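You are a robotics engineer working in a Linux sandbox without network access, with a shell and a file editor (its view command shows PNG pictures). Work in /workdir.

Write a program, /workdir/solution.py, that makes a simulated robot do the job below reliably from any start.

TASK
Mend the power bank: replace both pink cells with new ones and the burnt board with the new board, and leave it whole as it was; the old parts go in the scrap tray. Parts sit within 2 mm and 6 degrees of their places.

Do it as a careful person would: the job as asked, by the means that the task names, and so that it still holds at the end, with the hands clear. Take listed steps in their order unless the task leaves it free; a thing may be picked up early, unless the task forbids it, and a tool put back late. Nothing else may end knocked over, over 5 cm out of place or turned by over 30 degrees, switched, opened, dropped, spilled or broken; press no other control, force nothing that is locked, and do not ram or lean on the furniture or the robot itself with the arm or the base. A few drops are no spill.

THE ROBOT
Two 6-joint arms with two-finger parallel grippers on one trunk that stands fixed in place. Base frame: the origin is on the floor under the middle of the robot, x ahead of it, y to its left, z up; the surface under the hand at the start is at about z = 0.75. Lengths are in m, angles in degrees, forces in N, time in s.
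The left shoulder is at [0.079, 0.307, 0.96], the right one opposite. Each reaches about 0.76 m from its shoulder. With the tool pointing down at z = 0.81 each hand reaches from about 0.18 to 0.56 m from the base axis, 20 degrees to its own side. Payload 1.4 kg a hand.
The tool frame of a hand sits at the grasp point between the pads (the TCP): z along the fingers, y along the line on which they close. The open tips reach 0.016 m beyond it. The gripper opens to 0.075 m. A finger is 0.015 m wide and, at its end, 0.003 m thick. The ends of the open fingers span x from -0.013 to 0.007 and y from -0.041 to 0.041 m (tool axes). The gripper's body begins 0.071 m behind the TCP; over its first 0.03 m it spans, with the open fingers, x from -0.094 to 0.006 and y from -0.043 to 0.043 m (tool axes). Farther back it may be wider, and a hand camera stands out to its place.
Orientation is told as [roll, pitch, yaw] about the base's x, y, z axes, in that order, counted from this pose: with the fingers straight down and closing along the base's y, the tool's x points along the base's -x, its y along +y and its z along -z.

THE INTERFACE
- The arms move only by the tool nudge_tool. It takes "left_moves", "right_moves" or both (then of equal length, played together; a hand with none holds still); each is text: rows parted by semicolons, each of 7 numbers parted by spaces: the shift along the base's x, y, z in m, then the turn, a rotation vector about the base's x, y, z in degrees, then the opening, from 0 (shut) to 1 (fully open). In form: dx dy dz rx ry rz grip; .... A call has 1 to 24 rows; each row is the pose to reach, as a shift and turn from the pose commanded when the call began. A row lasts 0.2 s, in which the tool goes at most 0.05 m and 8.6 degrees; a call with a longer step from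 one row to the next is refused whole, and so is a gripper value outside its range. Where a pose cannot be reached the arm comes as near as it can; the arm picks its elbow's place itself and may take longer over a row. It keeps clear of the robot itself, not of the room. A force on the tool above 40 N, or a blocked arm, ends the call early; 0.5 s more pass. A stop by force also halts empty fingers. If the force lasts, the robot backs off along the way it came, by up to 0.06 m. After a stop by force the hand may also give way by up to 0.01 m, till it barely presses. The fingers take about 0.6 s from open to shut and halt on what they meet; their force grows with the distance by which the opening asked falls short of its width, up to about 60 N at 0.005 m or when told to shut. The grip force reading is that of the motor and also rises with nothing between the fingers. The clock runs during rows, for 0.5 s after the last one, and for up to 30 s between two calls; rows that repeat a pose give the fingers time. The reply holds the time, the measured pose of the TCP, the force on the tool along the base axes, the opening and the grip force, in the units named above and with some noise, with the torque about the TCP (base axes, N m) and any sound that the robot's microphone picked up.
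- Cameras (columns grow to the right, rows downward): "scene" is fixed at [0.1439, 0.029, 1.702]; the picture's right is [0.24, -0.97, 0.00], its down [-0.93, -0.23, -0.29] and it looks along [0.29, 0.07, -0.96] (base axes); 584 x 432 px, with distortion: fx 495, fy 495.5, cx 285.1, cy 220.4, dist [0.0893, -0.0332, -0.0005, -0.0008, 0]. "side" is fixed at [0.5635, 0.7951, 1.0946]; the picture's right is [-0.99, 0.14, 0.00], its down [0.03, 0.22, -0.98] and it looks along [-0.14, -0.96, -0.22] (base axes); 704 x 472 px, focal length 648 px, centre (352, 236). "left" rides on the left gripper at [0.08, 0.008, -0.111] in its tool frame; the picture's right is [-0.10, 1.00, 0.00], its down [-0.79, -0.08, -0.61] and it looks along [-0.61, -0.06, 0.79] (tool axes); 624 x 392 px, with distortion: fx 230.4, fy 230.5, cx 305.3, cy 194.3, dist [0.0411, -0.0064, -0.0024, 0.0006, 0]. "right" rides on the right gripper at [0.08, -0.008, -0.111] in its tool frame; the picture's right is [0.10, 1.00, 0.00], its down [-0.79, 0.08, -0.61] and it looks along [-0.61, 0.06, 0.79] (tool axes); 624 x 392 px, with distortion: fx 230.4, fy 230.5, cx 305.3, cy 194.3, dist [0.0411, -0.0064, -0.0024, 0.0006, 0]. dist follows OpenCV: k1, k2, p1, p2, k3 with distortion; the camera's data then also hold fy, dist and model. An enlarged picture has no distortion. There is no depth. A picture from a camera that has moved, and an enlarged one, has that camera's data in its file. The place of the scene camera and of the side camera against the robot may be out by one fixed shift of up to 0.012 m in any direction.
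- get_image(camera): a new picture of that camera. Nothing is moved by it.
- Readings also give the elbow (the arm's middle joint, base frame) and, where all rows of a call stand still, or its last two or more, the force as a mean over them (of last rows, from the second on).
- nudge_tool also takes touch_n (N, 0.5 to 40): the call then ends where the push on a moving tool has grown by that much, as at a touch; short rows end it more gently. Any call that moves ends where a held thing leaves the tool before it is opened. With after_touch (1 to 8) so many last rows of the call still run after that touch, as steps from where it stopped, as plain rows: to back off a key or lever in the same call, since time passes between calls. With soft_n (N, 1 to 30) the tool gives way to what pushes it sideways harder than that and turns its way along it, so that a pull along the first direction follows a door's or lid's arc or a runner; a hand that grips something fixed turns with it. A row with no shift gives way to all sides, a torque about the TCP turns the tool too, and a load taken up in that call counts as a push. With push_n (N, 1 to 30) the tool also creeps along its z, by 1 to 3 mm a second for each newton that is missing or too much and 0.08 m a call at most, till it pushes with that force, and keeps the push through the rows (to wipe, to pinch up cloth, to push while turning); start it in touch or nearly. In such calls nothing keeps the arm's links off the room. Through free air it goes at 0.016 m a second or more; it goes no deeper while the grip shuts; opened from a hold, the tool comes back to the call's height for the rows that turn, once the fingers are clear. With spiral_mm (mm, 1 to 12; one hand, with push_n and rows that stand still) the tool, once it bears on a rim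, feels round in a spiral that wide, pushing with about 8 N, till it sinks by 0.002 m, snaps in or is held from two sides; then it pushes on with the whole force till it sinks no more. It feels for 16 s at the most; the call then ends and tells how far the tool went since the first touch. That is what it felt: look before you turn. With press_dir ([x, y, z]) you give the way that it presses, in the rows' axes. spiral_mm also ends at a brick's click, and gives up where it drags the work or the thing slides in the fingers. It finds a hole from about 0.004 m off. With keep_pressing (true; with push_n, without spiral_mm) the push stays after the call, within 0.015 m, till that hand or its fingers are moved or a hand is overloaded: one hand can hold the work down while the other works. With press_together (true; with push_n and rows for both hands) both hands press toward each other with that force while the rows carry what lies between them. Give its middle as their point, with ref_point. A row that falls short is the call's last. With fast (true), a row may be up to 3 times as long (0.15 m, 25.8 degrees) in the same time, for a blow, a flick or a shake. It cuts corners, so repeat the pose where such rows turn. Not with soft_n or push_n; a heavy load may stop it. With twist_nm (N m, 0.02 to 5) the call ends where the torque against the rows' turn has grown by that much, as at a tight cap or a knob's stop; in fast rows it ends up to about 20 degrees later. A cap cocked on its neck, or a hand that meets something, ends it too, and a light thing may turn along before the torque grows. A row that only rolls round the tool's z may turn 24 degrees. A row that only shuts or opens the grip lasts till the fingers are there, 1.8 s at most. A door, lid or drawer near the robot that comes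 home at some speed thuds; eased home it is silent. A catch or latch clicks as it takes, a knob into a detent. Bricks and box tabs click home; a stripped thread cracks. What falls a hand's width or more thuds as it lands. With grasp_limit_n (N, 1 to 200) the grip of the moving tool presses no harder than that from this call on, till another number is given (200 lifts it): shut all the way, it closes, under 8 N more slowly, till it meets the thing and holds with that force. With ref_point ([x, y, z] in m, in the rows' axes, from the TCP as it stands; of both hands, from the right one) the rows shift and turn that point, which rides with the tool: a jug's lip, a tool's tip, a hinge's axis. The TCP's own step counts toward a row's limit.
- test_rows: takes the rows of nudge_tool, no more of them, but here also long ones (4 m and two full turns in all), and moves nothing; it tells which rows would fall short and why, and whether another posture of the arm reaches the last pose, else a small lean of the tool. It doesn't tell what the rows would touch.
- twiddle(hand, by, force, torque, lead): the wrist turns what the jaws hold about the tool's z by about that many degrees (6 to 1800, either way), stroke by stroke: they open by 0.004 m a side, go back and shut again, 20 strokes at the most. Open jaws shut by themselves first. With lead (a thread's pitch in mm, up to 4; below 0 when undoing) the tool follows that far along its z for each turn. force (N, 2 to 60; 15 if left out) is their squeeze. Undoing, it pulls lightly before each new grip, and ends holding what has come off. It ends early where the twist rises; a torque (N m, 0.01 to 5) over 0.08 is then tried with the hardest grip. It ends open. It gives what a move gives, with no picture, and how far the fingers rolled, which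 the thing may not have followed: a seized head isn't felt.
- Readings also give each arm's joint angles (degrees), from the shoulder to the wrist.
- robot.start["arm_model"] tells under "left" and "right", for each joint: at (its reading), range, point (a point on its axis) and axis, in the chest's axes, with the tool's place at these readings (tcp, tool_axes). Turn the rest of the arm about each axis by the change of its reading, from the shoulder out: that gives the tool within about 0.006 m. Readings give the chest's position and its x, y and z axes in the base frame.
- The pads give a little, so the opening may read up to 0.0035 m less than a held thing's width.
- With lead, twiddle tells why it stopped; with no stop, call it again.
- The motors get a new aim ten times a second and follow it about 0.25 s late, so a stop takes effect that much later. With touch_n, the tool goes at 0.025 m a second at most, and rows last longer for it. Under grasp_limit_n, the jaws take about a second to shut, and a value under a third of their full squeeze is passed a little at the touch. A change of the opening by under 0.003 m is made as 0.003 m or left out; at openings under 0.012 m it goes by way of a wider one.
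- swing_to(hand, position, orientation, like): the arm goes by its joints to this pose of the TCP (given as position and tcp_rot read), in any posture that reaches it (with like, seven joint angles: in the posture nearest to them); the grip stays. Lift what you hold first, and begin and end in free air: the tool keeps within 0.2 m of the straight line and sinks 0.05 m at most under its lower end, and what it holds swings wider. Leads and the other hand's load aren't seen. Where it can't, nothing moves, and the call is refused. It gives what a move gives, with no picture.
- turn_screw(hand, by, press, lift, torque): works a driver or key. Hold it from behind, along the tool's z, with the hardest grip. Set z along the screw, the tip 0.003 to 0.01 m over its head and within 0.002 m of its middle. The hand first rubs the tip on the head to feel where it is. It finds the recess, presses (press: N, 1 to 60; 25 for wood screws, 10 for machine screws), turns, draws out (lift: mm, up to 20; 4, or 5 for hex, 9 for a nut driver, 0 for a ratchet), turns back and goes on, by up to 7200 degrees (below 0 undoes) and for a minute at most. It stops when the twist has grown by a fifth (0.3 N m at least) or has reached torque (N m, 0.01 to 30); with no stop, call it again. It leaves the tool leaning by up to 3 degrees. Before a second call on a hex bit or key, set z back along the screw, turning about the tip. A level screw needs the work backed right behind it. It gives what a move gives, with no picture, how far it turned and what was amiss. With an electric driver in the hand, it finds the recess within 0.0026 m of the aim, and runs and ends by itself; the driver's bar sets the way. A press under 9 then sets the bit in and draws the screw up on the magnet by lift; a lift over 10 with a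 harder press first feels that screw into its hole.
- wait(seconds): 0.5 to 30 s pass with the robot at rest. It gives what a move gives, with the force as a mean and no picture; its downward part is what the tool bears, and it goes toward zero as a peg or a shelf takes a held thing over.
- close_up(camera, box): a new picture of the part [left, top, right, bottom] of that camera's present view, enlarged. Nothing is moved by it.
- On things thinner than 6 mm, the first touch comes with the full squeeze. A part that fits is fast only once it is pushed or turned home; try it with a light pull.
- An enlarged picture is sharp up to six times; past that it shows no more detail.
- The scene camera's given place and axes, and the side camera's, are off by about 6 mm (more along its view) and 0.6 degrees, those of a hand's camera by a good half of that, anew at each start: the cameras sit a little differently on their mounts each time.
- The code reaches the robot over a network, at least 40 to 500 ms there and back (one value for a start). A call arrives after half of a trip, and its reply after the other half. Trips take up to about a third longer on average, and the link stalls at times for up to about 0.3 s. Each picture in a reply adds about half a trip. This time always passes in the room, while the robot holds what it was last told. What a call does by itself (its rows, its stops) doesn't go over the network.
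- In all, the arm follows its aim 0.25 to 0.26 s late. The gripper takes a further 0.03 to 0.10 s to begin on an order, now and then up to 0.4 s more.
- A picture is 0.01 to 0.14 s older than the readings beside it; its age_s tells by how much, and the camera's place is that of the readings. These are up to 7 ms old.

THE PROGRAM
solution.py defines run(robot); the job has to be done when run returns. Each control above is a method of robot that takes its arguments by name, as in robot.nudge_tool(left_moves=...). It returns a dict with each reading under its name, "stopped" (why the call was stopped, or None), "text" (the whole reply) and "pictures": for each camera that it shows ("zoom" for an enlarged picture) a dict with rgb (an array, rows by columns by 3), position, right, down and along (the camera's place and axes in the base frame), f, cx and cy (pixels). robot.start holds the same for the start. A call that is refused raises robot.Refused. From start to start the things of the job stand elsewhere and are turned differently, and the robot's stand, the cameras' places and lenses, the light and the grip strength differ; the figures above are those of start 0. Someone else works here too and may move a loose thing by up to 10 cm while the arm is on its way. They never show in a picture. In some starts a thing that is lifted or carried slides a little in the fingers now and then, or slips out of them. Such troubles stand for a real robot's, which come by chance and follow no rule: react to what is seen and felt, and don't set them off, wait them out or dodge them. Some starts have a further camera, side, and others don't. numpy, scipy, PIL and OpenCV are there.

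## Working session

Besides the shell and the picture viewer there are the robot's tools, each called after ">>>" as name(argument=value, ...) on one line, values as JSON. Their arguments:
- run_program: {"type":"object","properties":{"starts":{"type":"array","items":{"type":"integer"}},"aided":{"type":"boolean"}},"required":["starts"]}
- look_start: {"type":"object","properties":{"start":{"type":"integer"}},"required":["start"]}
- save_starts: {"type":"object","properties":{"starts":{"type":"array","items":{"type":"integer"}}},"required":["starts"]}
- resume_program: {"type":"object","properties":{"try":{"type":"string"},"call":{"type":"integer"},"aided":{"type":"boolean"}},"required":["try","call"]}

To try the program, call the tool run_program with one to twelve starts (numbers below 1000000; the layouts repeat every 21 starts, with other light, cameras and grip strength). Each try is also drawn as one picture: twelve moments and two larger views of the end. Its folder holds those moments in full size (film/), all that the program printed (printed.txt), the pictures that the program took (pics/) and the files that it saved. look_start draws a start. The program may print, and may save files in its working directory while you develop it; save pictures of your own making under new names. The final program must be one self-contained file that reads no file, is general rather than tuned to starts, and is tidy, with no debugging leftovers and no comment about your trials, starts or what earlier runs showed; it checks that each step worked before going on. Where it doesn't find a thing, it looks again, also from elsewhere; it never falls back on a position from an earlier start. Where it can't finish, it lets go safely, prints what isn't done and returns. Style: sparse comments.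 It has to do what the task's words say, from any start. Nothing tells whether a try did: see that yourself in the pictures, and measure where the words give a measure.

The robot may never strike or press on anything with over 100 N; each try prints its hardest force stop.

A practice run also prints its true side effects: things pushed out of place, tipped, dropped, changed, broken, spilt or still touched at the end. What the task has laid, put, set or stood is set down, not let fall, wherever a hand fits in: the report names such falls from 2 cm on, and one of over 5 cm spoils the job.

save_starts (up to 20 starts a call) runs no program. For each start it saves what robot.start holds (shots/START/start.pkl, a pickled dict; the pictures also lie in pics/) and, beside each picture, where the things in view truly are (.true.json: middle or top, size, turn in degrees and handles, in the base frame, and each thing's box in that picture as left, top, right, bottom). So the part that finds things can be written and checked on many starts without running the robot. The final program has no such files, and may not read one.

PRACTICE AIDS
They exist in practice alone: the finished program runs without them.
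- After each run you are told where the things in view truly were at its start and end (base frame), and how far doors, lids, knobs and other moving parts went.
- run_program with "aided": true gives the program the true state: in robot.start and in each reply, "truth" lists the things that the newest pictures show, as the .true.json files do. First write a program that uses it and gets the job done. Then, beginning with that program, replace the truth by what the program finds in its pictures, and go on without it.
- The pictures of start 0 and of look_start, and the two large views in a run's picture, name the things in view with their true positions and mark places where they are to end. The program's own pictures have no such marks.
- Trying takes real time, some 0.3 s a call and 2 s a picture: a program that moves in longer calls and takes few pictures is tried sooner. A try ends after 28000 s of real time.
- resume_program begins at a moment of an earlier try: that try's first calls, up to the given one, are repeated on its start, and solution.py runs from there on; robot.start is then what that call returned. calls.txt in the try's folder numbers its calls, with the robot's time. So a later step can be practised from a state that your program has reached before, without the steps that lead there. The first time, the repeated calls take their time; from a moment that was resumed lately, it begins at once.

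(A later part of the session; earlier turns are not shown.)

```bash
cd /workdir; cat devhook.py; echo ------; cat e_teardown.py; echo ------; cat e_insert.py; echo -----; cat e.py; echo ----; cat pr.sh fm.py; cat t4.py; cat dev.py
```

```text
# ======== DEV ONLY
import pickle, os, time
np.set_printoptions(precision=2, suppress=True, linewidth=170)
S6 = np.array([1e3] * 3 + [1 / DEG] * 3)
DEV = {"n": 0, "log": []}
def dev_draw(view, shape, T, hid):
    im = (255 * (np.clip(view.rgb[:, :, ::-1], 0, 255) / 255) ** .65).astype(np.uint8).copy()
    rows = shape.outline(view, T, hid)
    if len(rows):
        n, found, clear = find_edges(view, T, rows, 2.5)
        u = view.project(apply(T, rows[:, :3])); miss = np.abs((n * (found - u)).sum(1))
        for a, m, c in zip(u, miss, clear):
            cv2.circle(im, tuple(int(v) for v in np.round(a * 8)), 8, (0, 255, 0) if m < 1.3 and c > .3 else (255, 0, 255), -1, cv2.LINE_AA, 3)
    return im
_fit = fit
def fit(view, shape, T, prior, hidden_by=(), **k):
    r = _fit(view, shape, T, prior, hidden_by, **k)
    DEV["n"] += 1
    import sys
    fr = sys._getframe(1); th = fr.f_locals.get("thing"); name = fr.f_code.co_name + ":" + (th.name if th else "")
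    im = dev_draw(view, shape, r.T, hidden_by)
    cv2.putText(im, "%d %s %.2f" % (DEV["n"], name, r.merit), (3, 14), 0, .5, (0, 255, 255))
    cv2.imwrite("f%04d.jpg" % DEV["n"], im, [1, 85])
    print("   fit", DEV["n"], "c%d" % DEV.get("calls", 0), getattr(view, "camera", ""), name, "%.2f" % r.merit, r.count, (gap(r.T, T) * S6).round(1), "chi %.1f" % math.sqrt(gap(r.T, T) @ prior @ gap(r.T, T)))
    if DEV.get("keep"):
        pic = dict(rgb=view.rgb.astype(np.uint8), f=view.f[0], fy=view.f[1], cx=view.c[0], cy=view.c[1], dist=view.dist,
                   position=view.T[:3, 3], right=view.T[:3, 0], down=view.T[:3, 1], along=view.T[:3, 2])
        pickle.dump(dict(name=name, pic=pic, T0=T, T=r.T, prior=prior, k=k, hid=[(s.corners, s.planes) for s in hidden_by],
                         seats=[(t.name, t.seat) for t in DEV["sight"].things if t.seat]), open("f%04d.pkl" % DEV["n"], "wb"))
    return r
_call = Link.call
def call(self, name, **a):
    r = _call(self, name, **a); DEV["calls"] = DEV.get("calls", 0) + 1
    if r.get("truth"): DEV["truth"] = r["truth"]
    known = ("stops so far", "clock", "left_", "right_", "chest", "left joints", "right joints")
    extra = [l for l in r.get("text", "").splitlines() if not l.startswith(known)] if name not in ("close_up", "get_image") else []
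    if name == "wait": DEV["waits"] = DEV.get("waits", 0) + 1; print("  w", end="")
    if extra or r.get("stopped"): print("  >> c%d" % DEV["calls"], name, r.get("stopped"), extra)
    return r
Link.call = call
_init = Sight.__init__
def init(self, robot):
    DEV["sight"] = self; DEV["truth"] = robot.start.get("truth"); _init(self, robot)
Sight.__init__ = init
def true(name):
    return [t for t in DEV["truth"] or [] if t["name"] == name]
------
def tool(x,y,z,tilt,yaw=0):
    T=turn(2,yaw)@turn(1,tilt)@DOWN; T[:3,3]=np.array([x,y,z])*MM-T[:3,:3]@[0,0,TIP*MM]; return T
def go(a,T): a.ramp([ik(a.hand,T)[0]-a.error])
def servo(s,a,thing,rel,tol=.8,n=5):
    for i in range(n):
        a.move(s.where(thing)@rel); s.look(a.hand,thing)
        e=gap(s.where(thing)@rel,a.T)*S6; print('  servo',e.round(1))
        if norm(e[:3])<tol: break
def hold(s,R):
    rel=pose((.052,0,.027))@turn(2,90)@turn(0,45)@DOWN@pose((0,0,-TIP*MM))
    R.grip(0); go(R,shifted(s.where(s.case)@rel,UP*.06)); s.look('right',s.case)
    servo(s,R,s.case,shifted(rel,UP*.006),1.5,3)
    R.move(shifted(s.where(s.case)@rel,-UP*.006)); print('touch',gap(s.where(s.case)@rel,R.T)*S6,R.force)
    q=R.joints; R.press(-25*UP); print('pressed',gap(s.where(s.case)@rel,R.T)*S6,R.force); return q
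def unhold(s,R,q):
    R.ramp([q]); R.move(shifted(R.T,UP*.06)); go(R,pose((.25,-.35,.95))@DOWN)
def pull(s,L,th,n=12):
    T0=L.T; a0=fk(L.hand,L.aim)
    for i in range(1,n):
        L.ramp([ik(L.hand,shifted(a0,UP*.006*i))[0]]); d=gap(L.T,T0)*S6; print('  pull',i*6,d.round(1),L.force.round(1),L.width)
        if d[2]>10: break
    th.in_hand=inv(T0)@s.where(th); th.seat=None; th.arm=L; L.load=th
def run(robot):
    s=Sight(robot); DEV['keep']=1; L,R=s.arms['left'],s.arms['right']
    t=true('power bank case')[0]; s.note(s.case,flat(*t['centre'][:2],TABLE,t['yaw']),sigmas(10,.2,.1,2))
    P={}
    for n,sh,seat in(('lid',LID,'lid'),('clip',CLIP,'clip'),('c1',OLD_CELL,'left cell'),('c2',OLD_CELL,'right cell'),('b',OLD_BOARD,'board')):
        th=P[n]=Thing(n,sh); th.seat=seat; s.things.append(th)
    for a in(L,R):
        a.settle(); s.see_fingers(a); a.grip(25); s.see_fingers(a); a.grip(75); print(gap(s.estimate.value[a.hand,'mount'],np.eye(4))*S6)
    go(R,pose((.25,-.35,.95))@DOWN); go(L,pose((.25,.35,.95))@DOWN); s.look('scene',s.case)
    C=lambda:s.where(s.case)
    for rel in(tool(20,0,110,0),tool(20,0,90,-20,30),tool(0,0,60,-20)): go(L,C()@rel); s.look('left',s.case)
    q=hold(s,R)
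    for z in(45,30,17): servo(s,L,s.case,tool(-5,0,z,-20),1.2,3)
    L.grip(0); print('grip',L.width); s.look('left',s.case)
    pull(s,L,P['lid']); L.move(shifted(L.T,UP*.02))
    s.measure_held(s.snap('left',apply(s.where(P['lid']),LID.corners)),P['lid'],sigmas(2,2,3,3))
    unhold(s,R,q)
    spot=C()@pose((-.01,.085*(-1 if C()[0,1]>0 else 1),0)); 
    go(L,shifted(spot,UP*.05)@inv(P['lid'].in_hand))
    for z in(10,4,0,-4): L.move(shifted(spot,UP*z*MM)@inv(P['lid'].in_hand)); print('set',z,gap(s.where(P['lid']),spot)*S6,L.force)
    L.relax(); L.grip(75); s.note(P['lid'],spot,sigmas(2,.2,.1,2)); L.move(shifted(L.T,UP*.05)); s.look('left',P['lid'])
    go(L,C()@tool(0,0,60,-20)); s.look('left',s.case,2); L.grip(62)
    q=hold(s,R)
    for z in(40,28,20): servo(s,L,s.case,tool(0,0,z,-20),1.,3)
    L.grip(0); print('grip',L.width); pull(s,L,P['clip']); L.move(shifted(L.T,UP*.02))
    s.measure_held(s.snap('left',apply(s.where(P['clip']),CLIP.corners)),P['clip'],sigmas(2,2,5,3))
    spot=s.where(P['lid'])@pose((0,0,.018))
    go(L,shifted(spot,UP*.04)@inv(P['clip'].in_hand))
    for z in(10,4,0,-3): L.move(shifted(spot,UP*z*MM)@inv(P['clip'].in_hand)); print('set',z,gap(s.where(P['clip']),spot)*S6,L.force)
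    L.relax(); L.grip(62); s.note(P['clip'],spot,sigmas(2,.2,.1,2)); L.move(shifted(L.T,UP*.04)); s.look('left',P['clip'])
    print('CALLS',DEV['calls'])
    L.grip(55); go(L,C()@tool(-55,0,50,-20)); s.look('left',s.case,1)
    for z in(30,20,12): servo(s,L,s.case,tool(-55,0,z,-20),1.,3)
    L.grip(0); print('grip',L.width); pull(s,L,P['b']); L.move(shifted(L.T,UP*.02))
    s.measure_held(s.snap('left',apply(s.where(P['b']),OLD_BOARD.corners)),P['b'],sigmas(2,2,5,3))
    s.look('left',s.case)
    def away(th,spot):
        go(L,shifted(spot,UP*.05)@inv(th.in_hand))
        for z in(10,2,-3): L.move(shifted(spot,UP*z*MM)@inv(th.in_hand)); print('set',z,gap(s.where(th),spot)*S6,L.force)
        L.relax(); L.grip(L.width+10); s.note(th,spot,sigmas(2,.2,.1,2)); L.move(shifted(L.T,UP*.05)); s.look('left',th)
    away(P['b'],C()@pose((-.095,-.03,0)))
    for n,y,spot in(('c1',16,(-.1,-.08,.009)),('c2',-16,(-.17,.1,.009))):
        L.grip(25); go(L,C()@tool(-8,y,50,-20)); s.look('left',s.case,1)
        for z in(30,20,10): servo(s,L,s.case,tool(-8,y,z,-20),1.,3)
        L.grip(0); print('grip',L.width); pull(s,L,P[n]); L.move(shifted(L.T,UP*.02))
        s.measure_held(s.snap('left',apply(s.where(P[n]),OLD_CELL.corners)),P[n],sigmas(2,2,5,3)); s.look('left',s.case)
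        away(P[n],C()@pose(spot))
    unhold(s,R,q); L.grip(75)
    for rel in(tool(20,0,110,0),tool(20,0,60,-20,30),tool(10,0,60,-20,-30),tool(0,0,40,-20),tool(-10,0,40,-40),tool(40,0,40,10)): go(L,C()@rel); s.look('left',s.case)
    go(L,pose((.25,.35,.95))@DOWN); s.look('scene',s.case)
    for rel in(tool(-20,0,90,0,180),tool(-20,0,60,-20,150),tool(-10,0,60,-10,210),tool(-30,0,40,-20,180),tool(0,-20,40,-20,90)): go(R,C()@rel); s.look('right',s.case)
    pickle.dump((s.estimate.value[s.case],s.estimate.value['left','zero']),open('log.pkl','wb'))
------
def tool(x,y,z,tilt,yaw=0):
    T=turn(2,yaw)@turn(1,tilt)@DOWN; T[:3,3]=np.array([x,y,z])*MM-T[:3,:3]@[0,0,TIP*MM]; return T
def go(a,T): a.ramp([ik(a.hand,T)[0]-a.error])
def servo(s,a,thing,rel,tol=.8,n=5):
    for i in range(n):
        a.move(s.where(thing)@rel); s.look(a.hand,thing)
        e=gap(s.where(thing)@rel,a.T)*S6; print('  servo',e.round(1))
        if norm(e[:3])<tol: break
def hold(s,R):
    rel=pose((.052,0,.027))@turn(2,90)@turn(0,45)@DOWN@pose((0,0,-TIP*MM))
    R.grip(0); go(R,shifted(s.where(s.case)@rel,UP*.06)); s.look('right',s.case)
    servo(s,R,s.case,shifted(rel,UP*.006),1.5,3)
    R.move(shifted(s.where(s.case)@rel,-UP*.006)); print('touch',gap(s.where(s.case)@rel,R.T)*S6,R.force)
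    q=R.joints; R.press(-25*UP); print('pressed',gap(s.where(s.case)@rel,R.T)*S6,R.force); return q
def unhold(s,R,q):
    R.ramp([q]); R.move(shifted(R.T,UP*.06)); go(R,pose((.25,-.35,.95))@DOWN)

def find(s,name,shape,z,k=0,near=None):
    ts=true(name)
    if near is not None: ts=sorted(ts,key=lambda t:norm(np.array(t['centre'][:2])-near))
    t=ts[k]; th=Thing(name,shape); s.note(th,flat(*t['centre'][:2],z,t['yaw']),sigmas(3,1,1,3)); return th
def pick(s,L,th,rel,op,zs):
    L.grip(op); go(L,shifted(s.where(th)@rel,UP*.06)); s.look(L.hand,th,2)
    for z in zs: servo(s,L,th,shifted(rel,UP*z*MM),1.,2)
    L.grip(0); print('grip',L.width); th.taken(L,inv(L.T)@s.where(th)); L.move(shifted(L.T,UP*.04))
    held(s,th,sigmas(2,2,4,3))
def held(s,th,sg):
    a=th.in_hand; s.measure_held(s.snap(th.arm.hand,apply(s.where(th),th.shape.corners),.004),th,sg); print('in hand moved',gap(th.in_hand,a)*S6)
def off(s,th,seat): return gap(inv(s.where(s.case))@s.where(th),SEATS[seat])*S6
def insert(s,L,th,seat,zs,forces,d=(0,0,0)):
    goal=lambda z:s.where(s.case)@shifted(SEATS[seat],UP*z*MM+np.array(d)*MM)@inv(th.in_hand)
    go(L,goal(45)); s.look(L.hand,s.case,2)
    for z in zs:
        for i in range(3 if z==zs[1] else 1):
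            L.move(goal(z),.006); s.look(L.hand,s.case); print('  at',z,off(s,th,seat),L.force)
    held(s,th,sigmas(1,1,2,2)); print('  before press',off(s,th,seat)); q=L.joints
    for f in forces:
        L.press(-f*UP); s.look(L.hand,s.case,1); held(s,th,sigmas(1,1,2,2)); print('  pressed',f,off(s,th,seat),L.force,DEV['calls'])
    L.ramp([q]); L.relax()
    L.grip(L.width+7); th.seat=seat; th.arm=None; L.load=None
    L.move(shifted(L.T,UP*.04)); s.look(L.hand,s.case,1)
    c=true('power bank case')[0]; C=flat(*c['centre'][:2],TABLE,c['yaw'])
    print('TRUE',[(t['name'],(apply(inv(C),t['centre'])*1e3).round(0),t['yaw']-c['yaw'],t['tilt']) for t in true(th.name)])
def run(robot):
    s=Sight(robot); DEV['keep']=1; L,R=s.arms['left'],s.arms['right']
    for a in(L,R): a.settle()
    go(R,pose((.25,-.35,.95))@DOWN); s.snap('scene')
    print([(t['name'],t.get('centre'),t.get('yaw'),t.get('tilt')) for t in DEV['truth']])
    t=true('power bank case')[0]; s.note(s.case,flat(*t['centre'][:2],TABLE,t['yaw']),sigmas(3,.2,.1,2))
    B=find(s,'new board',NEW_BOARD,.762); c1=find(s,'pink cell',OLD_CELL,.759,0,(.33,.05)); c2=find(s,'pink cell',OLD_CELL,.759,0,(.52,.1))
    K=find(s,'yellow cell clip',CLIP,.768); D=find(s,'white power bank lid',LID,.75)
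    s.see_fingers(L); L.grip(25); s.see_fingers(L); L.grip(75)
    s.look('scene',s.case); C=lambda:s.where(s.case)
    for rel in(tool(-20,0,100,-30),tool(20,0,90,-30,20),tool(0,0,60,-30)): go(L,C()@rel); s.look('left',s.case)
    pick(s,L,c1,tool(-8,0,-3,-28),32,(20,10,0))
    insert(s,L,c1,'left cell',(28,17,12,8,4,0),(5,10,20)); print('CALLS',DEV['calls'])
    pick(s,L,c2,tool(-8,0,-3,-28),32,(20,10,0))
    insert(s,L,c2,'right cell',(28,17,12,8,4,0),(5,10,20)); print('CALLS',DEV['calls'])
    pick(s,L,B,tool(4,0,0,-28),58,(20,10,0))
    insert(s,L,B,'board',(25,12,8,5,2,0),(5,10,20)); print('CALLS',DEV['calls'])
    pick(s,L,K,tool(0,0,9,-26),64,(20,10,0))
    insert(s,L,K,'clip',(25,15,8,4,0),(5,10,20)); print('CALLS',DEV['calls'])
    pick(s,L,D,tool(8,0,8,-28),75,(25,12,0))
    insert(s,L,D,'lid',(30,21,14,8,4,0),(5,10,20)); print('CALLS',DEV['calls'])
-----
def tool(x,y,z,tilt,yaw=0):
    T=turn(2,yaw)@turn(1,tilt)@DOWN; T[:3,3]=np.array([x,y,z])*MM-T[:3,:3]@[0,0,TIP*MM]; return T
def go(a,T): a.ramp([ik(a.hand,T)[0]-a.error])
def servo(s,a,thing,rel,tol=.8,n=5):
    for i in range(n):
        a.move(s.where(thing)@rel); s.look(a.hand,thing)
        e=gap(s.where(thing)@rel,a.T)*S6; print('  servo',e.round(1))
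        if norm(e[:3])<tol: break
def hold(s,R):
    rel=pose((.052,0,.027))@turn(2,90)@turn(0,45)@DOWN@pose((0,0,-TIP*MM))
    R.grip(0); go(R,shifted(s.where(s.case)@rel,UP*.06)); s.look('right',s.case)
    servo(s,R,s.case,shifted(rel,UP*.006),1.5,3)
    R.move(shifted(s.where(s.case)@rel,-UP*.006)); print('touch',gap(s.where(s.case)@rel,R.T)*S6,R.force)
    q=R.joints; R.press(-25*UP); print('pressed',gap(s.where(s.case)@rel,R.T)*S6,R.force); return q
def unhold(s,R,q):
    R.ramp([q]); R.move(shifted(R.T,UP*.06)); go(R,pose((.25,-.35,.95))@DOWN)

def find(s,name,shape,z,k=0,near=None):
    ts=true(name)
    if near is not None: ts=sorted(ts,key=lambda t:norm(np.array(t['centre'][:2])-near))
    t=ts[k]; th=Thing(name,shape); s.note(th,flat(*t['centre'][:2],z,t['yaw']),sigmas(3,1,1,3)); return th
def pick(s,L,th,rel,op,zs):
    L.grip(op); go(L,shifted(s.where(th)@rel,UP*.06)); s.look(L.hand,th,2)
    for z in zs: servo(s,L,th,shifted(rel,UP*z*MM),1.,2)
    L.grip(0); print('grip',L.width); th.taken(L,inv(L.T)@s.where(th)); L.move(shifted(L.T,UP*.04))
    held(s,th,sigmas(2,2,4,3))
def held(s,th,sg):
    a=th.in_hand; s.measure_held(s.snap(th.arm.hand,apply(s.where(th),th.shape.corners),.004),th,sg); print('in hand moved',gap(th.in_hand,a)*S6)
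def off(s,th,seat): return gap(inv(s.where(s.case))@s.where(th),SEATS[seat])*S6
def insert(s,L,th,seat,zs,forces,d=(0,0,0)):
    goal=lambda z:s.where(s.case)@shifted(SEATS[seat],UP*z*MM+np.array(d)*MM)@inv(th.in_hand)
    go(L,goal(45)); s.look(L.hand,s.case,2)
    for z in zs:
        for i in range(3 if z==zs[1] else 1):
            L.move(goal(z),.006); s.look(L.hand,s.case); print('  at',z,off(s,th,seat),L.force)
    held(s,th,sigmas(1,1,2,2)); print('  before press',off(s,th,seat)); q=L.joints
    for f in forces:
        L.press(-f*UP); s.look(L.hand,s.case,1); held(s,th,sigmas(1,1,2,2)); print('  pressed',f,off(s,th,seat),L.force,DEV['calls'])
    L.ramp([q]); L.relax()
    L.grip(L.width+7); th.seat=seat; th.arm=None; L.load=None
    L.move(shifted(L.T,UP*.04)); s.look(L.hand,s.case,1)
    c=true('power bank case')[0]; C=flat(*c['centre'][:2],TABLE,c['yaw'])
    print('TRUE',[(t['name'],(apply(inv(C),t['centre'])*1e3).round(0),t['yaw']-c['yaw'],t['tilt']) for t in true(th.name)])
def run(robot):
    s=Sight(robot); L,R=s.arms['left'],s.arms['right']
    for a in(L,R): a.settle()
    go(R,pose((.25,-.35,.95))@DOWN)
    C,tl=flat(.40,0,.75,-130),0
    def rep(name,f,dz,n=14):
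        L.settle(); go(L,C@tool(-8,16,120,tl)); L.move(C@tool(-8,16,100,tl)); out=[]
        for i in range(n):
            f(i); out.append(gap(L.reading,C@tool(-8,16,100-dz*(i+1),tl))*S6)
        out=np.array(out); out-=out[2:].mean(0); print(name,'sd',out[2:].std(0),L.joints)
        for k in range(3): print('    ',out[:,k].round(1))
    N=lambda rows,**k:s.link.call('nudge_tool',left_moves='; '.join('0 0 %.5f 0 0 0 1'%(-z*MM) for z in rows),**k)
    rep('zero1',lambda i:N([0]),0)
    rep('zero4',lambda i:N([0]*4),0)
    rep('d2+hold',lambda i:N([1,2,2,2,2]),2)
    rep('d0.3',lambda i:N([.3]),.3)
    rep('touch',lambda i:N([1,2],touch_n=20),2)
    def sw(i):
        if i==0: sw.T=L.reading; sw.r=list(s.link.now['left_tcp_rot'])
        s.link.call('swing_to',hand='left',position=list(sw.T[:3,3]-UP*2*MM*(i+1)),orientation=sw.r,like=list(s.link.now['left_joint angles']))
    rep('swing',sw,2)
----
#!/bin/sh
# pr.sh run [from] [to]
cut -c1-190 /workdir/runs/$1/printed.txt | sed 's/measure:power bank/case/; s/measure_held/held/; s/measure://; s/  */ /g' | sed -n "${2:-1},${3:-\$}p"
import sys,cv2
from mont import mont
run=sys.argv[1]; cols=int(sys.argv[2]); sc=float(sys.argv[3]); ids=[]
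for a in sys.argv[4:]:
    if '-' in a: x,y=a.split('-'); ids+=range(int(x),int(y)+1)
    else: ids.append(int(a))
ims=[cv2.imread(f'runs/{run}/f{i:04d}.jpg') for i in ids]
mont([cv2.resize(i,(int(624*sc),int(i.shape[0]*624*sc/i.shape[1])),interpolation=cv2.INTER_AREA) for i in ims if i is not None],cols,'v/a.png')
from dev import *
def truth(s):
    out=[]
    for f in glob.glob(f'shots/{s}/pics/*.true.json'):
        d=json.load(open(f)); d=d if isinstance(d,list) else d['things']
        for t in d:
            k=(t['name'],tuple(t.get('centre',t.get('top',()))))
            if k not in [(o['name'],tuple(o.get('centre',o.get('top',())))) for o in out]: out.append(t)
    return out
if __name__=='__main__':
    ims=[]; names=set()
    for s in range(20):
        T=truth(s)
        im=np.full((400,480,3),255,np.uint8)
        px=lambda x,y:(int(240-y*450),int(390-x*450))
        for sg in (1,-1):
            cv2.circle(im,px(.06,.3*sg),int(.52*450),(200,200,200),1); cv2.circle(im,px(.06,.3*sg),8,(0,0,0),-1)
        for t in T:
            names.add(t['name'])
            if 'centre' not in t or 'size' not in t: continue
            col={'power bank case':(0,0,0),'red scrap tray':(0,0,255),'new green cell':(0,160,0),'new board':(255,0,0),'large water bottle':(255,0,255),'white spares tray':(150,150,150)}.get(t['name'],(0,180,220))
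            if t['name'] in('white power bank lid','burnt board'): continue
            c,sn=np.cos(np.radians(t['yaw'])),np.sin(np.radians(t['yaw'])); a,b=t['size'][0]/2,t['size'][1]/2
            P=[px(t['centre'][0]+c*u-sn*v,t['centre'][1]+sn*u+c*v) for u,v in((a,b),(-a,b),(-a,-b),(a,-b))]
            cv2.polylines(im,[np.array(P)],True,col,1); cv2.line(im,P[0],P[3],col,3)
        ims.append(im)
        g=lambda n:[(t['centre'][0],t['centre'][1],t['yaw']) for t in T if t['name']==n]
        print(s,'case',g('power bank case'),'board',g('new board'),'cells',g('new green cell'),'scrap',g('red scrap tray'),'bottle',[x[:2] for x in g('large water bottle')])
    print(names)
    mont(ims,5,'v/a.png',[str(i) for i in range(20)])
import sys,glob,os,json,pickle
def load(*names):
    g={}
    src=''.join(open(f).read() for f in sorted(glob.glob('/workdir/src/*.py')) if not names or os.path.basename(f)[0] in names)
    exec(compile(src,'sol','exec'),g); return g
import numpy as np, cv2
np.set_printoptions(precision=2,suppress=True,linewidth=170)
from mont import mont
def readpic(f):
    p=json.load(open(f[:-4]+'.json')); p={k:(np.array(v) if isinstance(v,list) else v) for k,v in p.items()}
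    p['rgb']=cv2.imread(f)[:,:,::-1].copy(); return p
def draw(G,view,items,sc=2,gam=1):
    im=np.clip(view.rgb[:,:,::-1],0,255); im=(255*(im/255)**gam).astype(np.uint8)
    im=cv2.resize(im,None,fx=sc,fy=sc,interpolation=cv2.INTER_CUBIC)
    for shape,T,hid in items:
        rows=shape.outline(view,T,hid)
        if not len(rows): continue
        n,found,clear=G['find_edges'](view,T,rows,2.5)
        u=view.project(G['apply'](T,rows[:,:3])); miss=np.abs((n*(found-u)).sum(1))
        for a,m,c in zip(u,miss,clear):
            cv2.circle(im,tuple(np.round(((a+.5)*sc-.5)*8).astype(int)),8,(0,255,0) if m<1.3 and c>.3 else (255,0,255),-1,cv2.LINE_AA,3)
    return im
def bundle(G,make,x0,sig,obs,poses,priors,widths=(6,4,2.5,2.5),verbose=True):
    """make(x,k)->Shape for obs k; obs=[(view,pose index,hidden)]; poses refined too."""
    ed=G['edge']; counts={}; state={'i':0,'k':0}
    def edge2(a,b,out,colour,step=2.0,weight=1.0):
        L=np.linalg.norm(np.array(a,float)-b); key=(state['k'],state['i']); state['i']+=1
        n=counts.setdefault(key,max(1,int(L/step)))
        return ed(a,b,out,colour,L/(n+.5),weight)
    def mk(x,k):
        state['i']=0; state['k']=k; G['edge']=edge2
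        try: return make(x,k)
        finally: G['edge']=ed
    x=np.array(x0,float); x0=x.copy(); sig=np.array(sig,float)*np.ones(len(x)); poses=list(poses); P0=list(poses); n=len(x)
    ap,inv=G['apply'],G['inv']
    for w in widths:
        N=n+6*len(poses); H=np.zeros((N,N)); g=np.zeros(N); tot=[]
        for k,(v,j,hid) in enumerate(obs):
            T=poses[j]; sh=mk(x,k); eye=ap(inv(T),v.eye)
            allr=lambda s:s.rows(eye,v.f[0])
            A=allr(sh); rows=sh.outline(v,T,hid)
            if len(rows)<5: continue
            idx=[np.argmin(np.abs(A[:,:9]-r[:9]).sum(1)) for r in rows]
            nn,found,clear=G['find_edges'](v,T,rows,w)
            u=v.project(ap(T,rows[:,:3])); miss=(nn*(found-u)).sum(1)
            J=np.zeros((len(rows),N))
            for i in range(n):
                xx=x.copy(); xx[i]+=1e-3; B=allr(mk(xx,k))
                if len(B)==len(A): J[:,i]=(nn*(v.project(ap(T,B[idx,:3]))-u)).sum(1)/1e-3
            J[:,n+6*j:n+6*j+6]=np.einsum('ni,nij->nj',nn,G['pixel_motion'](v,T,rows))
            W=clear/(1+(miss/(w*.45))**2)**2
            H+=(J*W[:,None]).T@J; g+=J.T@(W*miss); tot+=list(miss[clear>.3])
        H[:n,:n]+=np.diag(1/sig**2); g[:n]+=(x0-x)/sig**2
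        for j in range(len(poses)):
            s=slice(n+6*j,n+6*j+6); H[s,s]+=priors[j]; g[s]+=priors[j]@G['gap'](P0[j],poses[j])
        d=np.linalg.solve(H,g); x+=d[:n]; poses=[G['nudged'](T,d[n+6*j:n+6*j+6]) for j,T in enumerate(poses)]
        if verbose: print('w',w,'median miss %.2f'%np.median(np.abs(tot)),len(tot))
    return x,np.sqrt(np.diag(np.linalg.inv(H)))[:n],poses
def ortho(G,v,T,z,xs,ys,sc=8,gam=.5,grid=5,plane='xy'):
    a,b=np.meshgrid(np.arange(xs[0],xs[1],1/sc),np.arange(ys[1],ys[0],-1/sc))
    P=np.stack({'xy':[a,b,0*a+z],'yz':[0*a+z,a,b],'xz':[a,0*a+z,b]}[plane],-1)*1e-3
    im=v.sample(v.project(G['apply'](T,P)))[:,:,::-1]; im=np.ascontiguousarray((255*(im/255)**gam).astype(np.uint8))
    for x in range(int(np.ceil(xs[0]/grid))*grid,int(xs[1]),grid):
        for y in range(int(np.ceil(ys[0]/grid))*grid,int(ys[1]),grid):
            cv2.circle(im,(int((x-xs[0])*sc),int((ys[1]-y)*sc)),1,(255,255,0),-1)
            if y==int(np.ceil(ys[0]/grid))*grid and x%10==0: cv2.putText(im,str(x),(int((x-xs[0])*sc)-8,im.shape[0]-3),0,.45,(0,255,255))
            if x==int(np.ceil(xs[0]/grid))*grid and y%10==0: cv2.putText(im,str(y),(1,int((ys[1]-y)*sc)+4),0,.45,(0,255,255))
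    return im
```

View /workdir/start0/pics/000_scene.png

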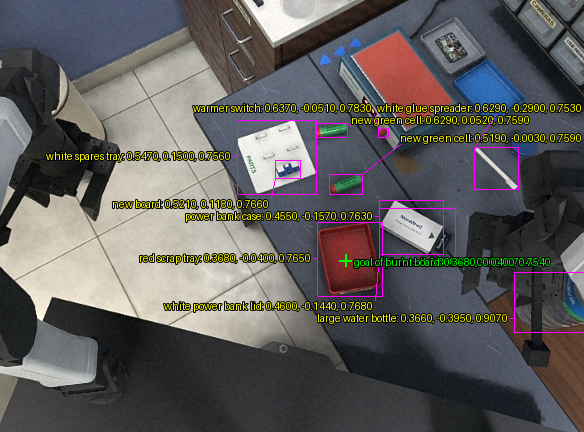

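```bash
cd /workdir; python3 t4.py | cut -c1-260; ls runs; ls runs/023_start9 | head -20; ls runs/023_start9 | wc -l
```

```text
0 case [(0.455, -0.157, -107.0)] board [(0.521, 0.118, -146.0)] cells [(0.629, 0.052, 116.0), (0.519, -0.003, 127.0)] scrap [(0.368, -0.04, -66.0)] bottle [(0.366, -0.395)]
1 case [(0.493, 0.057, -110.0)] board [(0.467, 0.175, -90.0)] cells [(0.404, -0.022, -117.0), (0.518, 0.341, -25.0)] scrap [(0.517, -0.083, 92.0)] bottle []
2 case [(0.376, -0.005, -123.0)] board [(0.374, 0.157, -112.0)] cells [(0.463, 0.18, -121.0), (0.494, 0.058, -37.0)] scrap [(0.355, -0.165, -90.0)] bottle [(0.588, -0.321)]
3 case [(0.305, 0.038, -100.0)] board [(0.377, 0.202, -112.0)] cells [(0.367, 0.317, 39.0), (0.452, 0.077, -78.0)] scrap [(0.305, -0.115, -90.0)] bottle [(0.538, -0.271)]
4 case [(0.473, -0.01, -79.0)] board [(0.477, 0.146, -85.0)] cells [(0.387, 0.316, 132.0), (0.401, 0.153, 162.0)] scrap [(0.612, -0.086, -46.0)] bottle []
5 case [(0.444, -0.125, 178.0)] board [(0.527, 0.183, -131.0)] cells [(0.582, 0.08, 164.0), (0.632, 0.134, -23.0)] scrap [(0.392, 0.08, -154.0)] bottle [(0.366, -0.325)]
6 case [(0.523, -0.149, -100.0)] board [(0.62, 0.11, -144.0)] cells [(0.469, 0.116, -133.0), (0.618, -0.069, -55.0)] scrap [(0.426, -0.041, 126.0)] bottle [(0.436, -0.325)]
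7 case [(0.364, -0.06, -72.0)] board [(0.394, 0.13, -86.0)] cells [(0.585, -0.128, -151.0), (0.268, 0.153, 97.0)] scrap [(0.355, -0.215, -90.0)] bottle [(0.588, -0.371)]
8 case [(0.383, -0.085, -144.0)] board [(0.375, 0.048, -90.0)] cells [(0.482, 0.102, -25.0), (0.402, 0.265, 160.0)] scrap [(0.535, -0.17, -172.0)] bottle [(0.638, -0.371)]
9 case [(0.412, -0.057, -92.0)] board [(0.439, 0.094, -70.0)] cells [(0.559, -0.13, 34.0), (0.282, 0.107, -116.0)] scrap [(0.405, -0.215, -90.0)] bottle [(0.638, -0.371)]
10 case [(0.461, -0.065, -79.0)] board [(0.495, 0.056, -83.0)] cells [(0.597, 0.2, 167.0), (0.606, 0.088, -60.0)] scrap [(0.635, -0.092, -38.0)] bottle []
11 case [(0.329, -0.01, -128.0)] board [(0.38, 0.169, -79.0)] cells [(0.416, 0.331, 14.0), (0.498, 0.155, 67.0)] scrap [(0.507, -0.031, -107.0)] bottle [(0.588, -0.271)]
12 case [(0.364, -0.078, -129.0)] board [(0.407, 0.101, -85.0)] cells [(0.494, 0.02, -173.0), (0.484, 0.197, -49.0)] scrap [(0.526, -0.109, 128.0)] bottle [(0.638, -0.371)]
13 case [(0.503, -0.114, -154.0)] board [(0.487, 0.141, -142.0)] cells [(0.556, 0.063, 62.0), (0.582, 0.296, -47.0)] scrap [(0.354, -0.037, 50.0)] bottle [(0.366, -0.325)]
14 case [(0.486, -0.126, -108.0)] board [(0.356, 0.023, -88.0)] cells [(0.253, -0.158, -65.0), (0.32, -0.055, 174.0)] scrap [(0.305, -0.265, -90.0)] bottle [(0.538, -0.421)]
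15 case [(0.342, 0.027, -131.0)] board [(0.427, 0.14, -89.0)] cells [(0.505, -0.012, -37.0), (0.282, 0.271, -120.0)] scrap [(0.355, -0.115, -90.0)] bottle [(0.588, -0.271)]
16 case [(0.328, -0.071, -116.0)] board [(0.369, 0.133, -92.0)] cells [(0.465, 0.132, 110.0), (0.226, 0.059, 35.0)] scrap [(0.305, -0.215, -90.0)] bottle [(0.538, -0.371)]
17 case [(0.55, 0.118, -47.0)] board [(0.489, 0.03, -45.0)] cells [(0.342, 0.031, -42.0), (0.675, 0.042, -68.0)] scrap [] bottle []
18 case [(0.378, 0.004, -54.0)] board [(0.367, 0.125, -90.0)] cells [(0.464, 0.232, -93.0), (0.276, 0.294, -132.0)] scrap [(0.355, -0.165, -90.0)] bottle [(0.588, -0.321)]
19 case [(0.45, -0.155, -103.0)] board [(0.282, 0.0, -115.0)] cells [(0.338, -0.097, 164.0), (0.302, 0.243, -30.0)] scrap [(0.305, -0.215, -90.0)] bottle [(0.538, -0.371)]
{'tall black gift box lid', 'warmer switch', 'clear beaker', 'tall black gift box', 'ultrasonic bath', 'blue opening pick', 'white power bank lid', 'scrap tray', 'bath start key', 'kitchen scale tare button', 'blue bottle cap', 'white spares tray', 'power bank
002_start0
003_start0
004_start0
005_start9
006_start9
007_start9
008_start9
009_start10
010_start10
011_start9
012_start18
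012_start9
013_start11
013_start18
013_start2
013_start9
014_start18
014_start9
015_start18
015_start9
016_start18
017_start9
018_start9
019_start9
020_start9
021_start9
022_start9
023_start9
024_start9
025_start9
calls.txt
f0001.jpg
f0001.pkl
f0002.jpg
f0002.pkl
f0003.jpg
f0003.pkl
f0004.jpg
f0004.pkl
f0005.jpg
f0005.pkl
f0006.jpg
f0006.pkl
f0007.jpg
f0007.pkl
f0008.jpg
f0008.pkl
f0009.jpg
f0009.pkl
f0010.jpg
262
```

View /workdir/v/a.png

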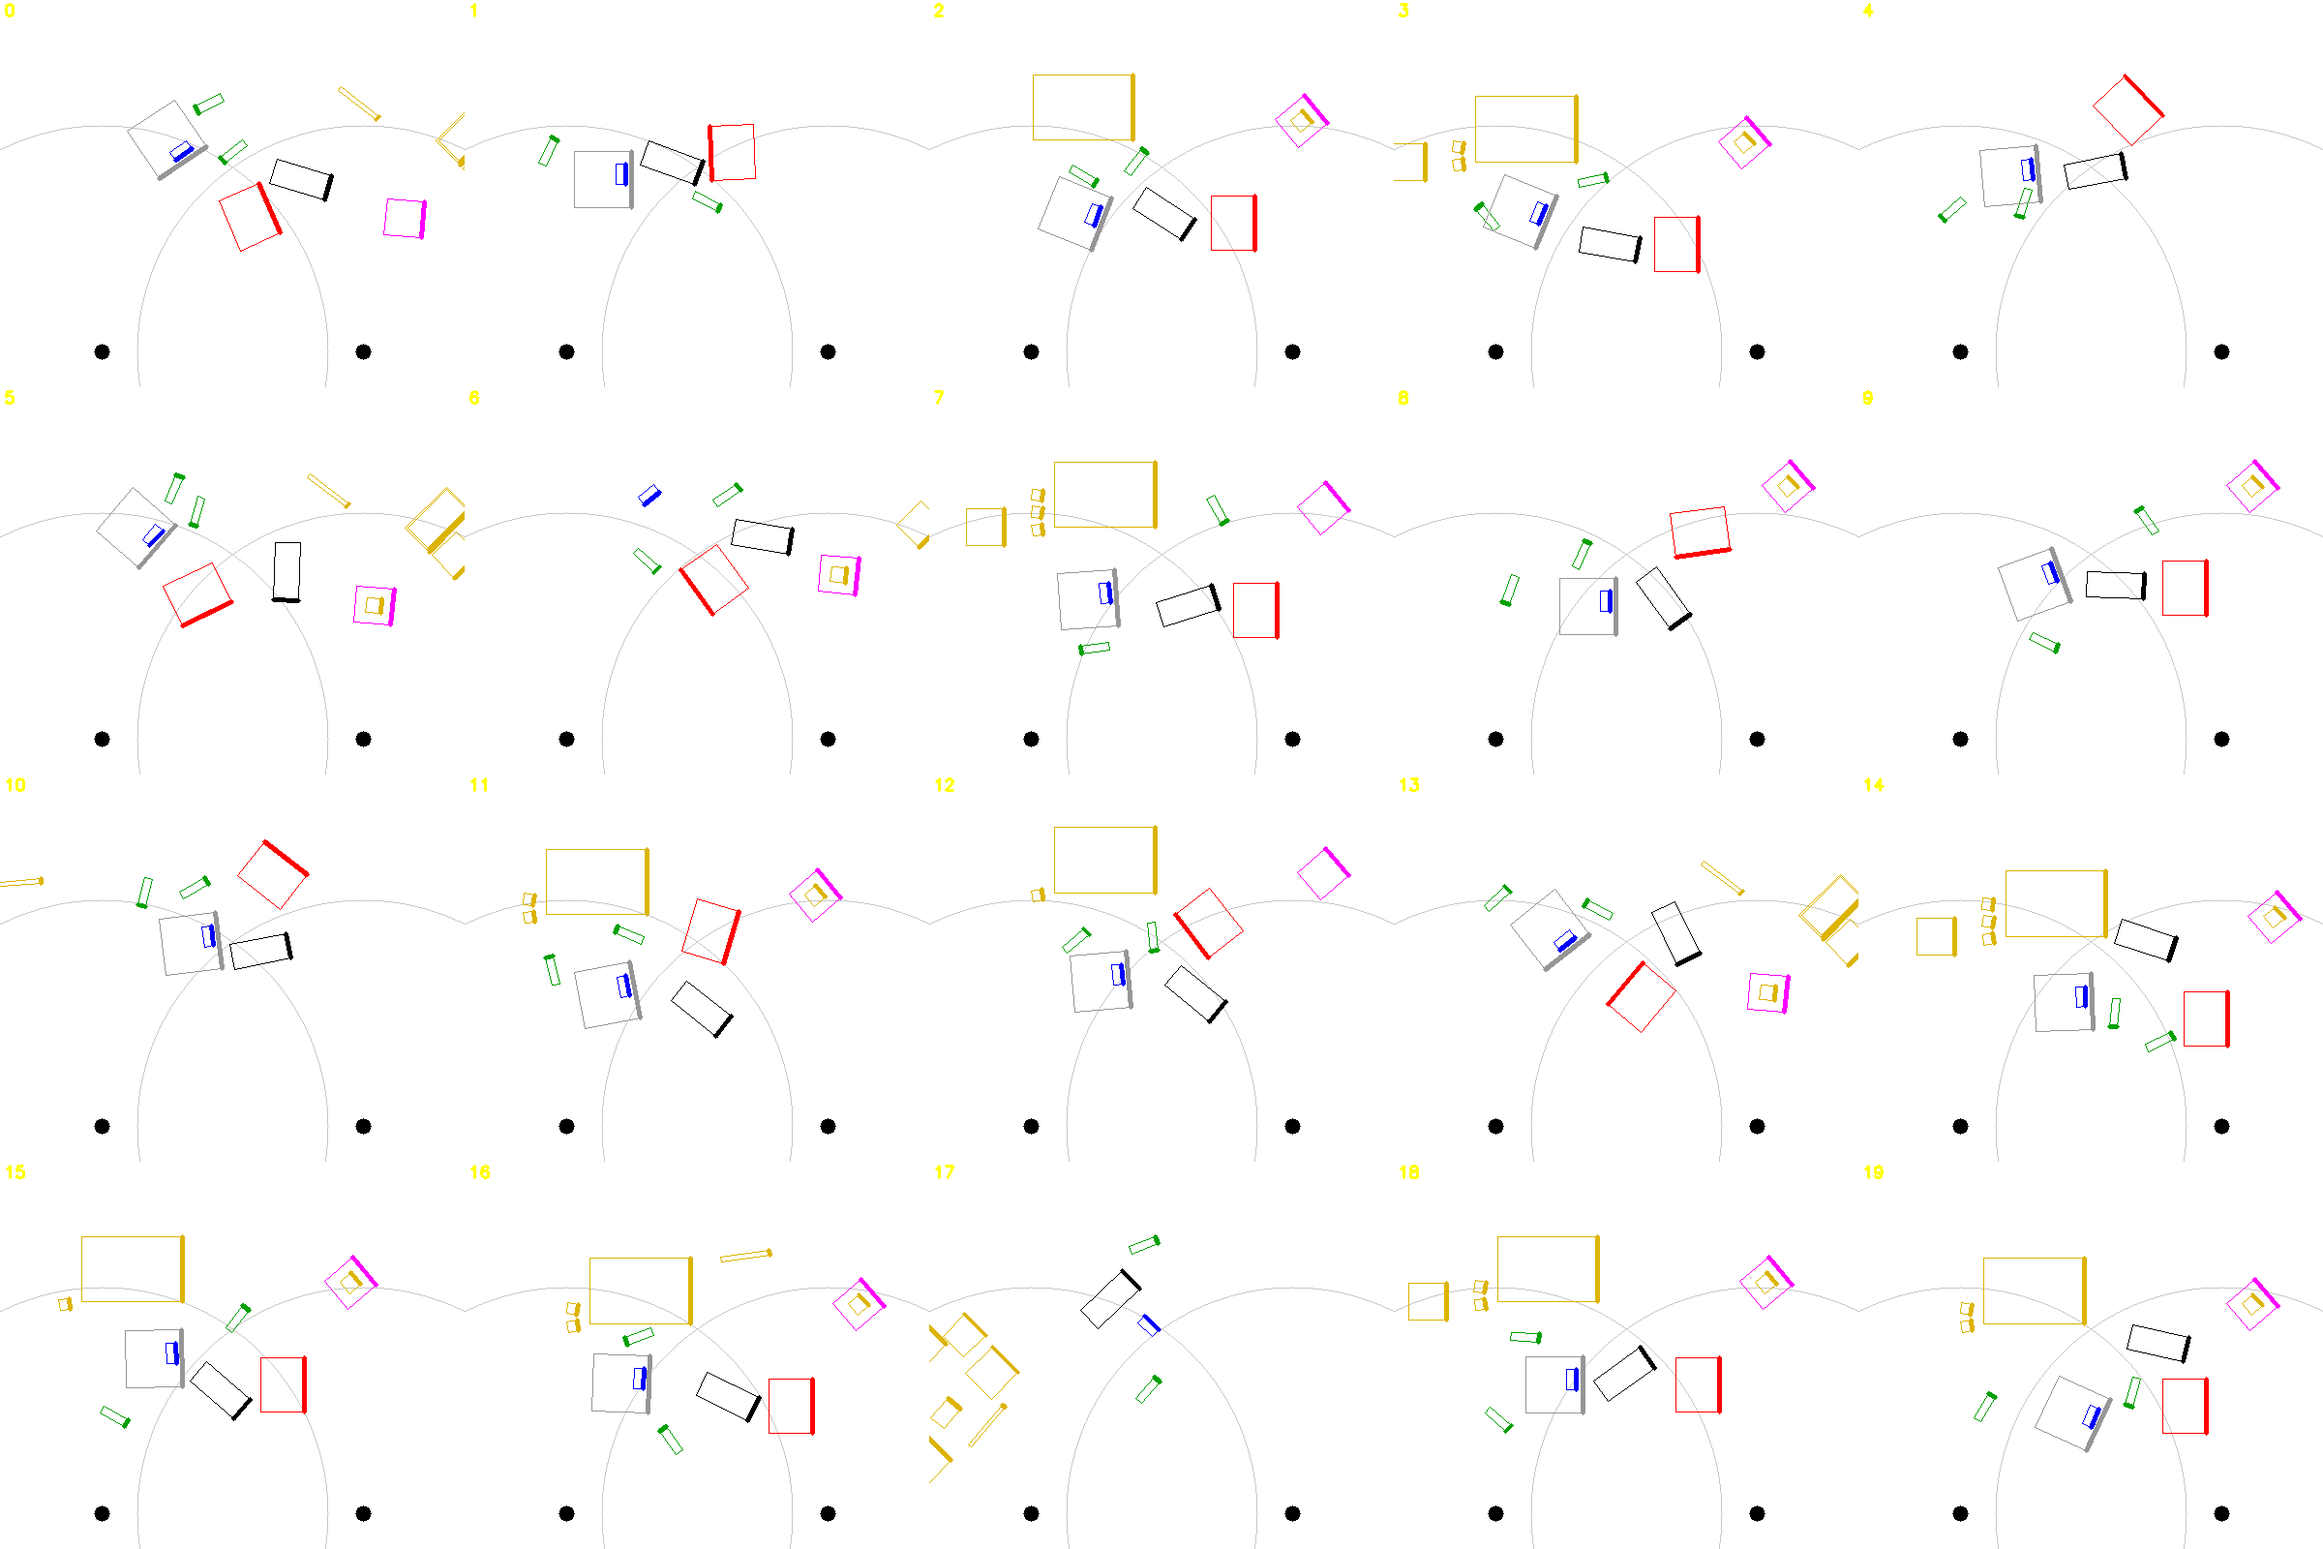

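```bash
cd /workdir; grep -n "pop\|snap" runs/023_start9/printed.txt | head; ./pr.sh 023_start9 | awk '/CALLS/{n++} n==1' | tail -42 | cut -c1-150; grep -n "" runs/023_start9/calls.txt | sed -n '1,3p' | cut -c1-200
```

```text
52:  >> c243 nudge_tool None ['heard: snap']
104:  >> c498 nudge_tool None ['heard: snap']
109:  >> c526 nudge_tool None ['heard: pop']
 servo [-0.2 0.3 -2.4 -0.1 0. 0. ]
 w w w w w w fit 38 c366 left pink cell 0.78 96 [ 0.3 0.2 -0.1 -0.1 0. 0. ] chi 0.5
 servo [ 2. -0.1 2.9 0.1 -0.2 0. ]
grip 16.9
 fit 39 c369 left held:pink cell 0.68 57 [-1. -0.3 0. -0.1 -0.1 0.5] chi 0.5
in hand moved [-0.33 -0.95 0.16 -0.36 -0.11 -0.43]
 w fit 40 c373 left case 0.76 214 [-1.6 -0.9 -0.3 -0.1 -0. 0.1] chi 0.9
 w w w w w w fit 41 c386 left case 0.77 188 [-0.4 -0.1 -0.4 -0.1 0.2 -0.1] chi 0.7
 at 28 [-1.53 0.41 26.94 0.03 0.07 0.19] [ 0.06 -0.25 -0.24]
 w w w w w w fit 42 c399 left case 0.75 165 [-0.2 -0.6 -0.1 -0.2 0.1 0.1] chi 0.9
 at 17 [ 0.44 -1.16 16.87 0.02 0. 0.12] [-0.22 0.08 0.67]
 w w w w w w fit 43 c412 left case 0.74 161 [ 0.5 0.4 -0.2 -0.2 0.2 0.1] chi 1.0
 at 17 [ 0.34 -1.29 15.19 -0.04 0.12 0.11] [-0.4 0.63 2.26]
 w w w w w w fit 44 c425 left case 0.73 162 [ 1. 0.7 -0.4 -0.2 0.1 0.1] chi 1.4
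 at 17 [ 0.39 -1.74 15.73 -0.48 0.15 -0.45] [ 0.11 -0.1 -0.04]
 w w w w w w fit 45 c438 left case 0.78 173 [ 0. 0. -0.2 -0.2 0. 0.1] chi 0.7
 at 12 [-0.34 -0.62 11.41 -0.03 0.14 0.03] [0.1 0.17 0.67]
 w w w w w w fit 46 c451 left case 0.76 175 [-0.4 -0.2 -0.3 -0.1 0. 0.1] chi 0.8
 at 8 [ 1.31 -1.98 7.05 -0.27 0.04 -0.24] [ 0.26 0.11 -0.04]
 w w w w w w fit 47 c464 left case 0.67 131 [ 0.8 0.7 0.2 -0.1 -0.1 0.2] chi 0.9
 at 4 [-0.67 0.59 3.16 -0.14 0.25 0.22] [ 0.37 -0.33 -1.32]
 w w w w w w fit 48 c477 left case 0.69 138 [ 0.3 0.5 -0. -0.1 -0. -0. ] chi 0.6
 at 0 [-0.48 0.44 3.1 -0.14 -0.15 0.24] [ 0.64 -0.82 -2.68]
 w w w w w w fit 49 c489 left held:pink cell 0.82 52 [ 0.2 -0.3 -0. -0.1 0. -0.4] chi 0.4
in hand moved [-0.22 0.22 0.15 0.19 -0.07 0.35]
 before press [-0.22 0.76 3.07 -0.14 -0.22 -0.16]
 w fit 50 c493 left case 0.70 140 [-0.3 0.6 -0.9 -0. 0. -0.1] chi 1.3
 fit 51 c494 left held:pink cell 0.82 54 [-0.1 -0.1 -0.3 0.1 -0. 0. ] chi 0.3
in hand moved [ 0.07 -0.12 0.3 -0. 0.06 -0.01]
 pressed 5 [-0.14 0.75 2.51 -0.62 0.19 0.01] [ 0.6 -1.15 -8.17] 494
 fit 52 c496 left case 0.68 141 [-0.7 0.5 -1.1 0.2 -0. -0.1] chi 1.8
 fit 53 c497 left held:pink cell 0.82 53 [-0.1 -0.3 0. -0.1 0. 0. ] chi 0.3
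in hand moved [-0.26 -0.04 0.12 -0.01 -0.06 -0.01]
 pressed 10 [ 0.21 0.85 1.91 -0.76 0.36 0.16] [ 0.11 -0.26 -10.52] 497
 >> c498 nudge_tool None ['heard: snap']
 w w w w w w fit 54 c510 left case 0.73 144 [-1.4 2.2 -2.2 0.3 0.2 0.4] chi 3.8
 w w w w w w fit 55 c522 left held:pink cell 0.77 54 [ 0.5 0.3 0.1 0.1 -0. -0. ] chi 0.6
in hand moved [ 0.26 0.48 -0.22 0. 0.06 0.01]
 pressed 20 [-0.03 1.43 -0.53 -1.15 0.78 -0.13] [ 0.02 -0.23 -20.43] 522
 >> c526 nudge_tool None ['heard: pop']
 w w w w w w fit 56 c538 left case 0.62 232 [-5.2 -0.7 1.2 -0.1 0.2 0.5] chi 3.9
TRUE [('pink cell', array([ 0., 16., 13.]), 0.0, 1), ('pink cell', array([ -0., -17., 13.]), -1.0, 0)]
1:1 0.8 s swing_to
2:2 0.9 s close_up
3:3 2.6 s nudge_tool
```

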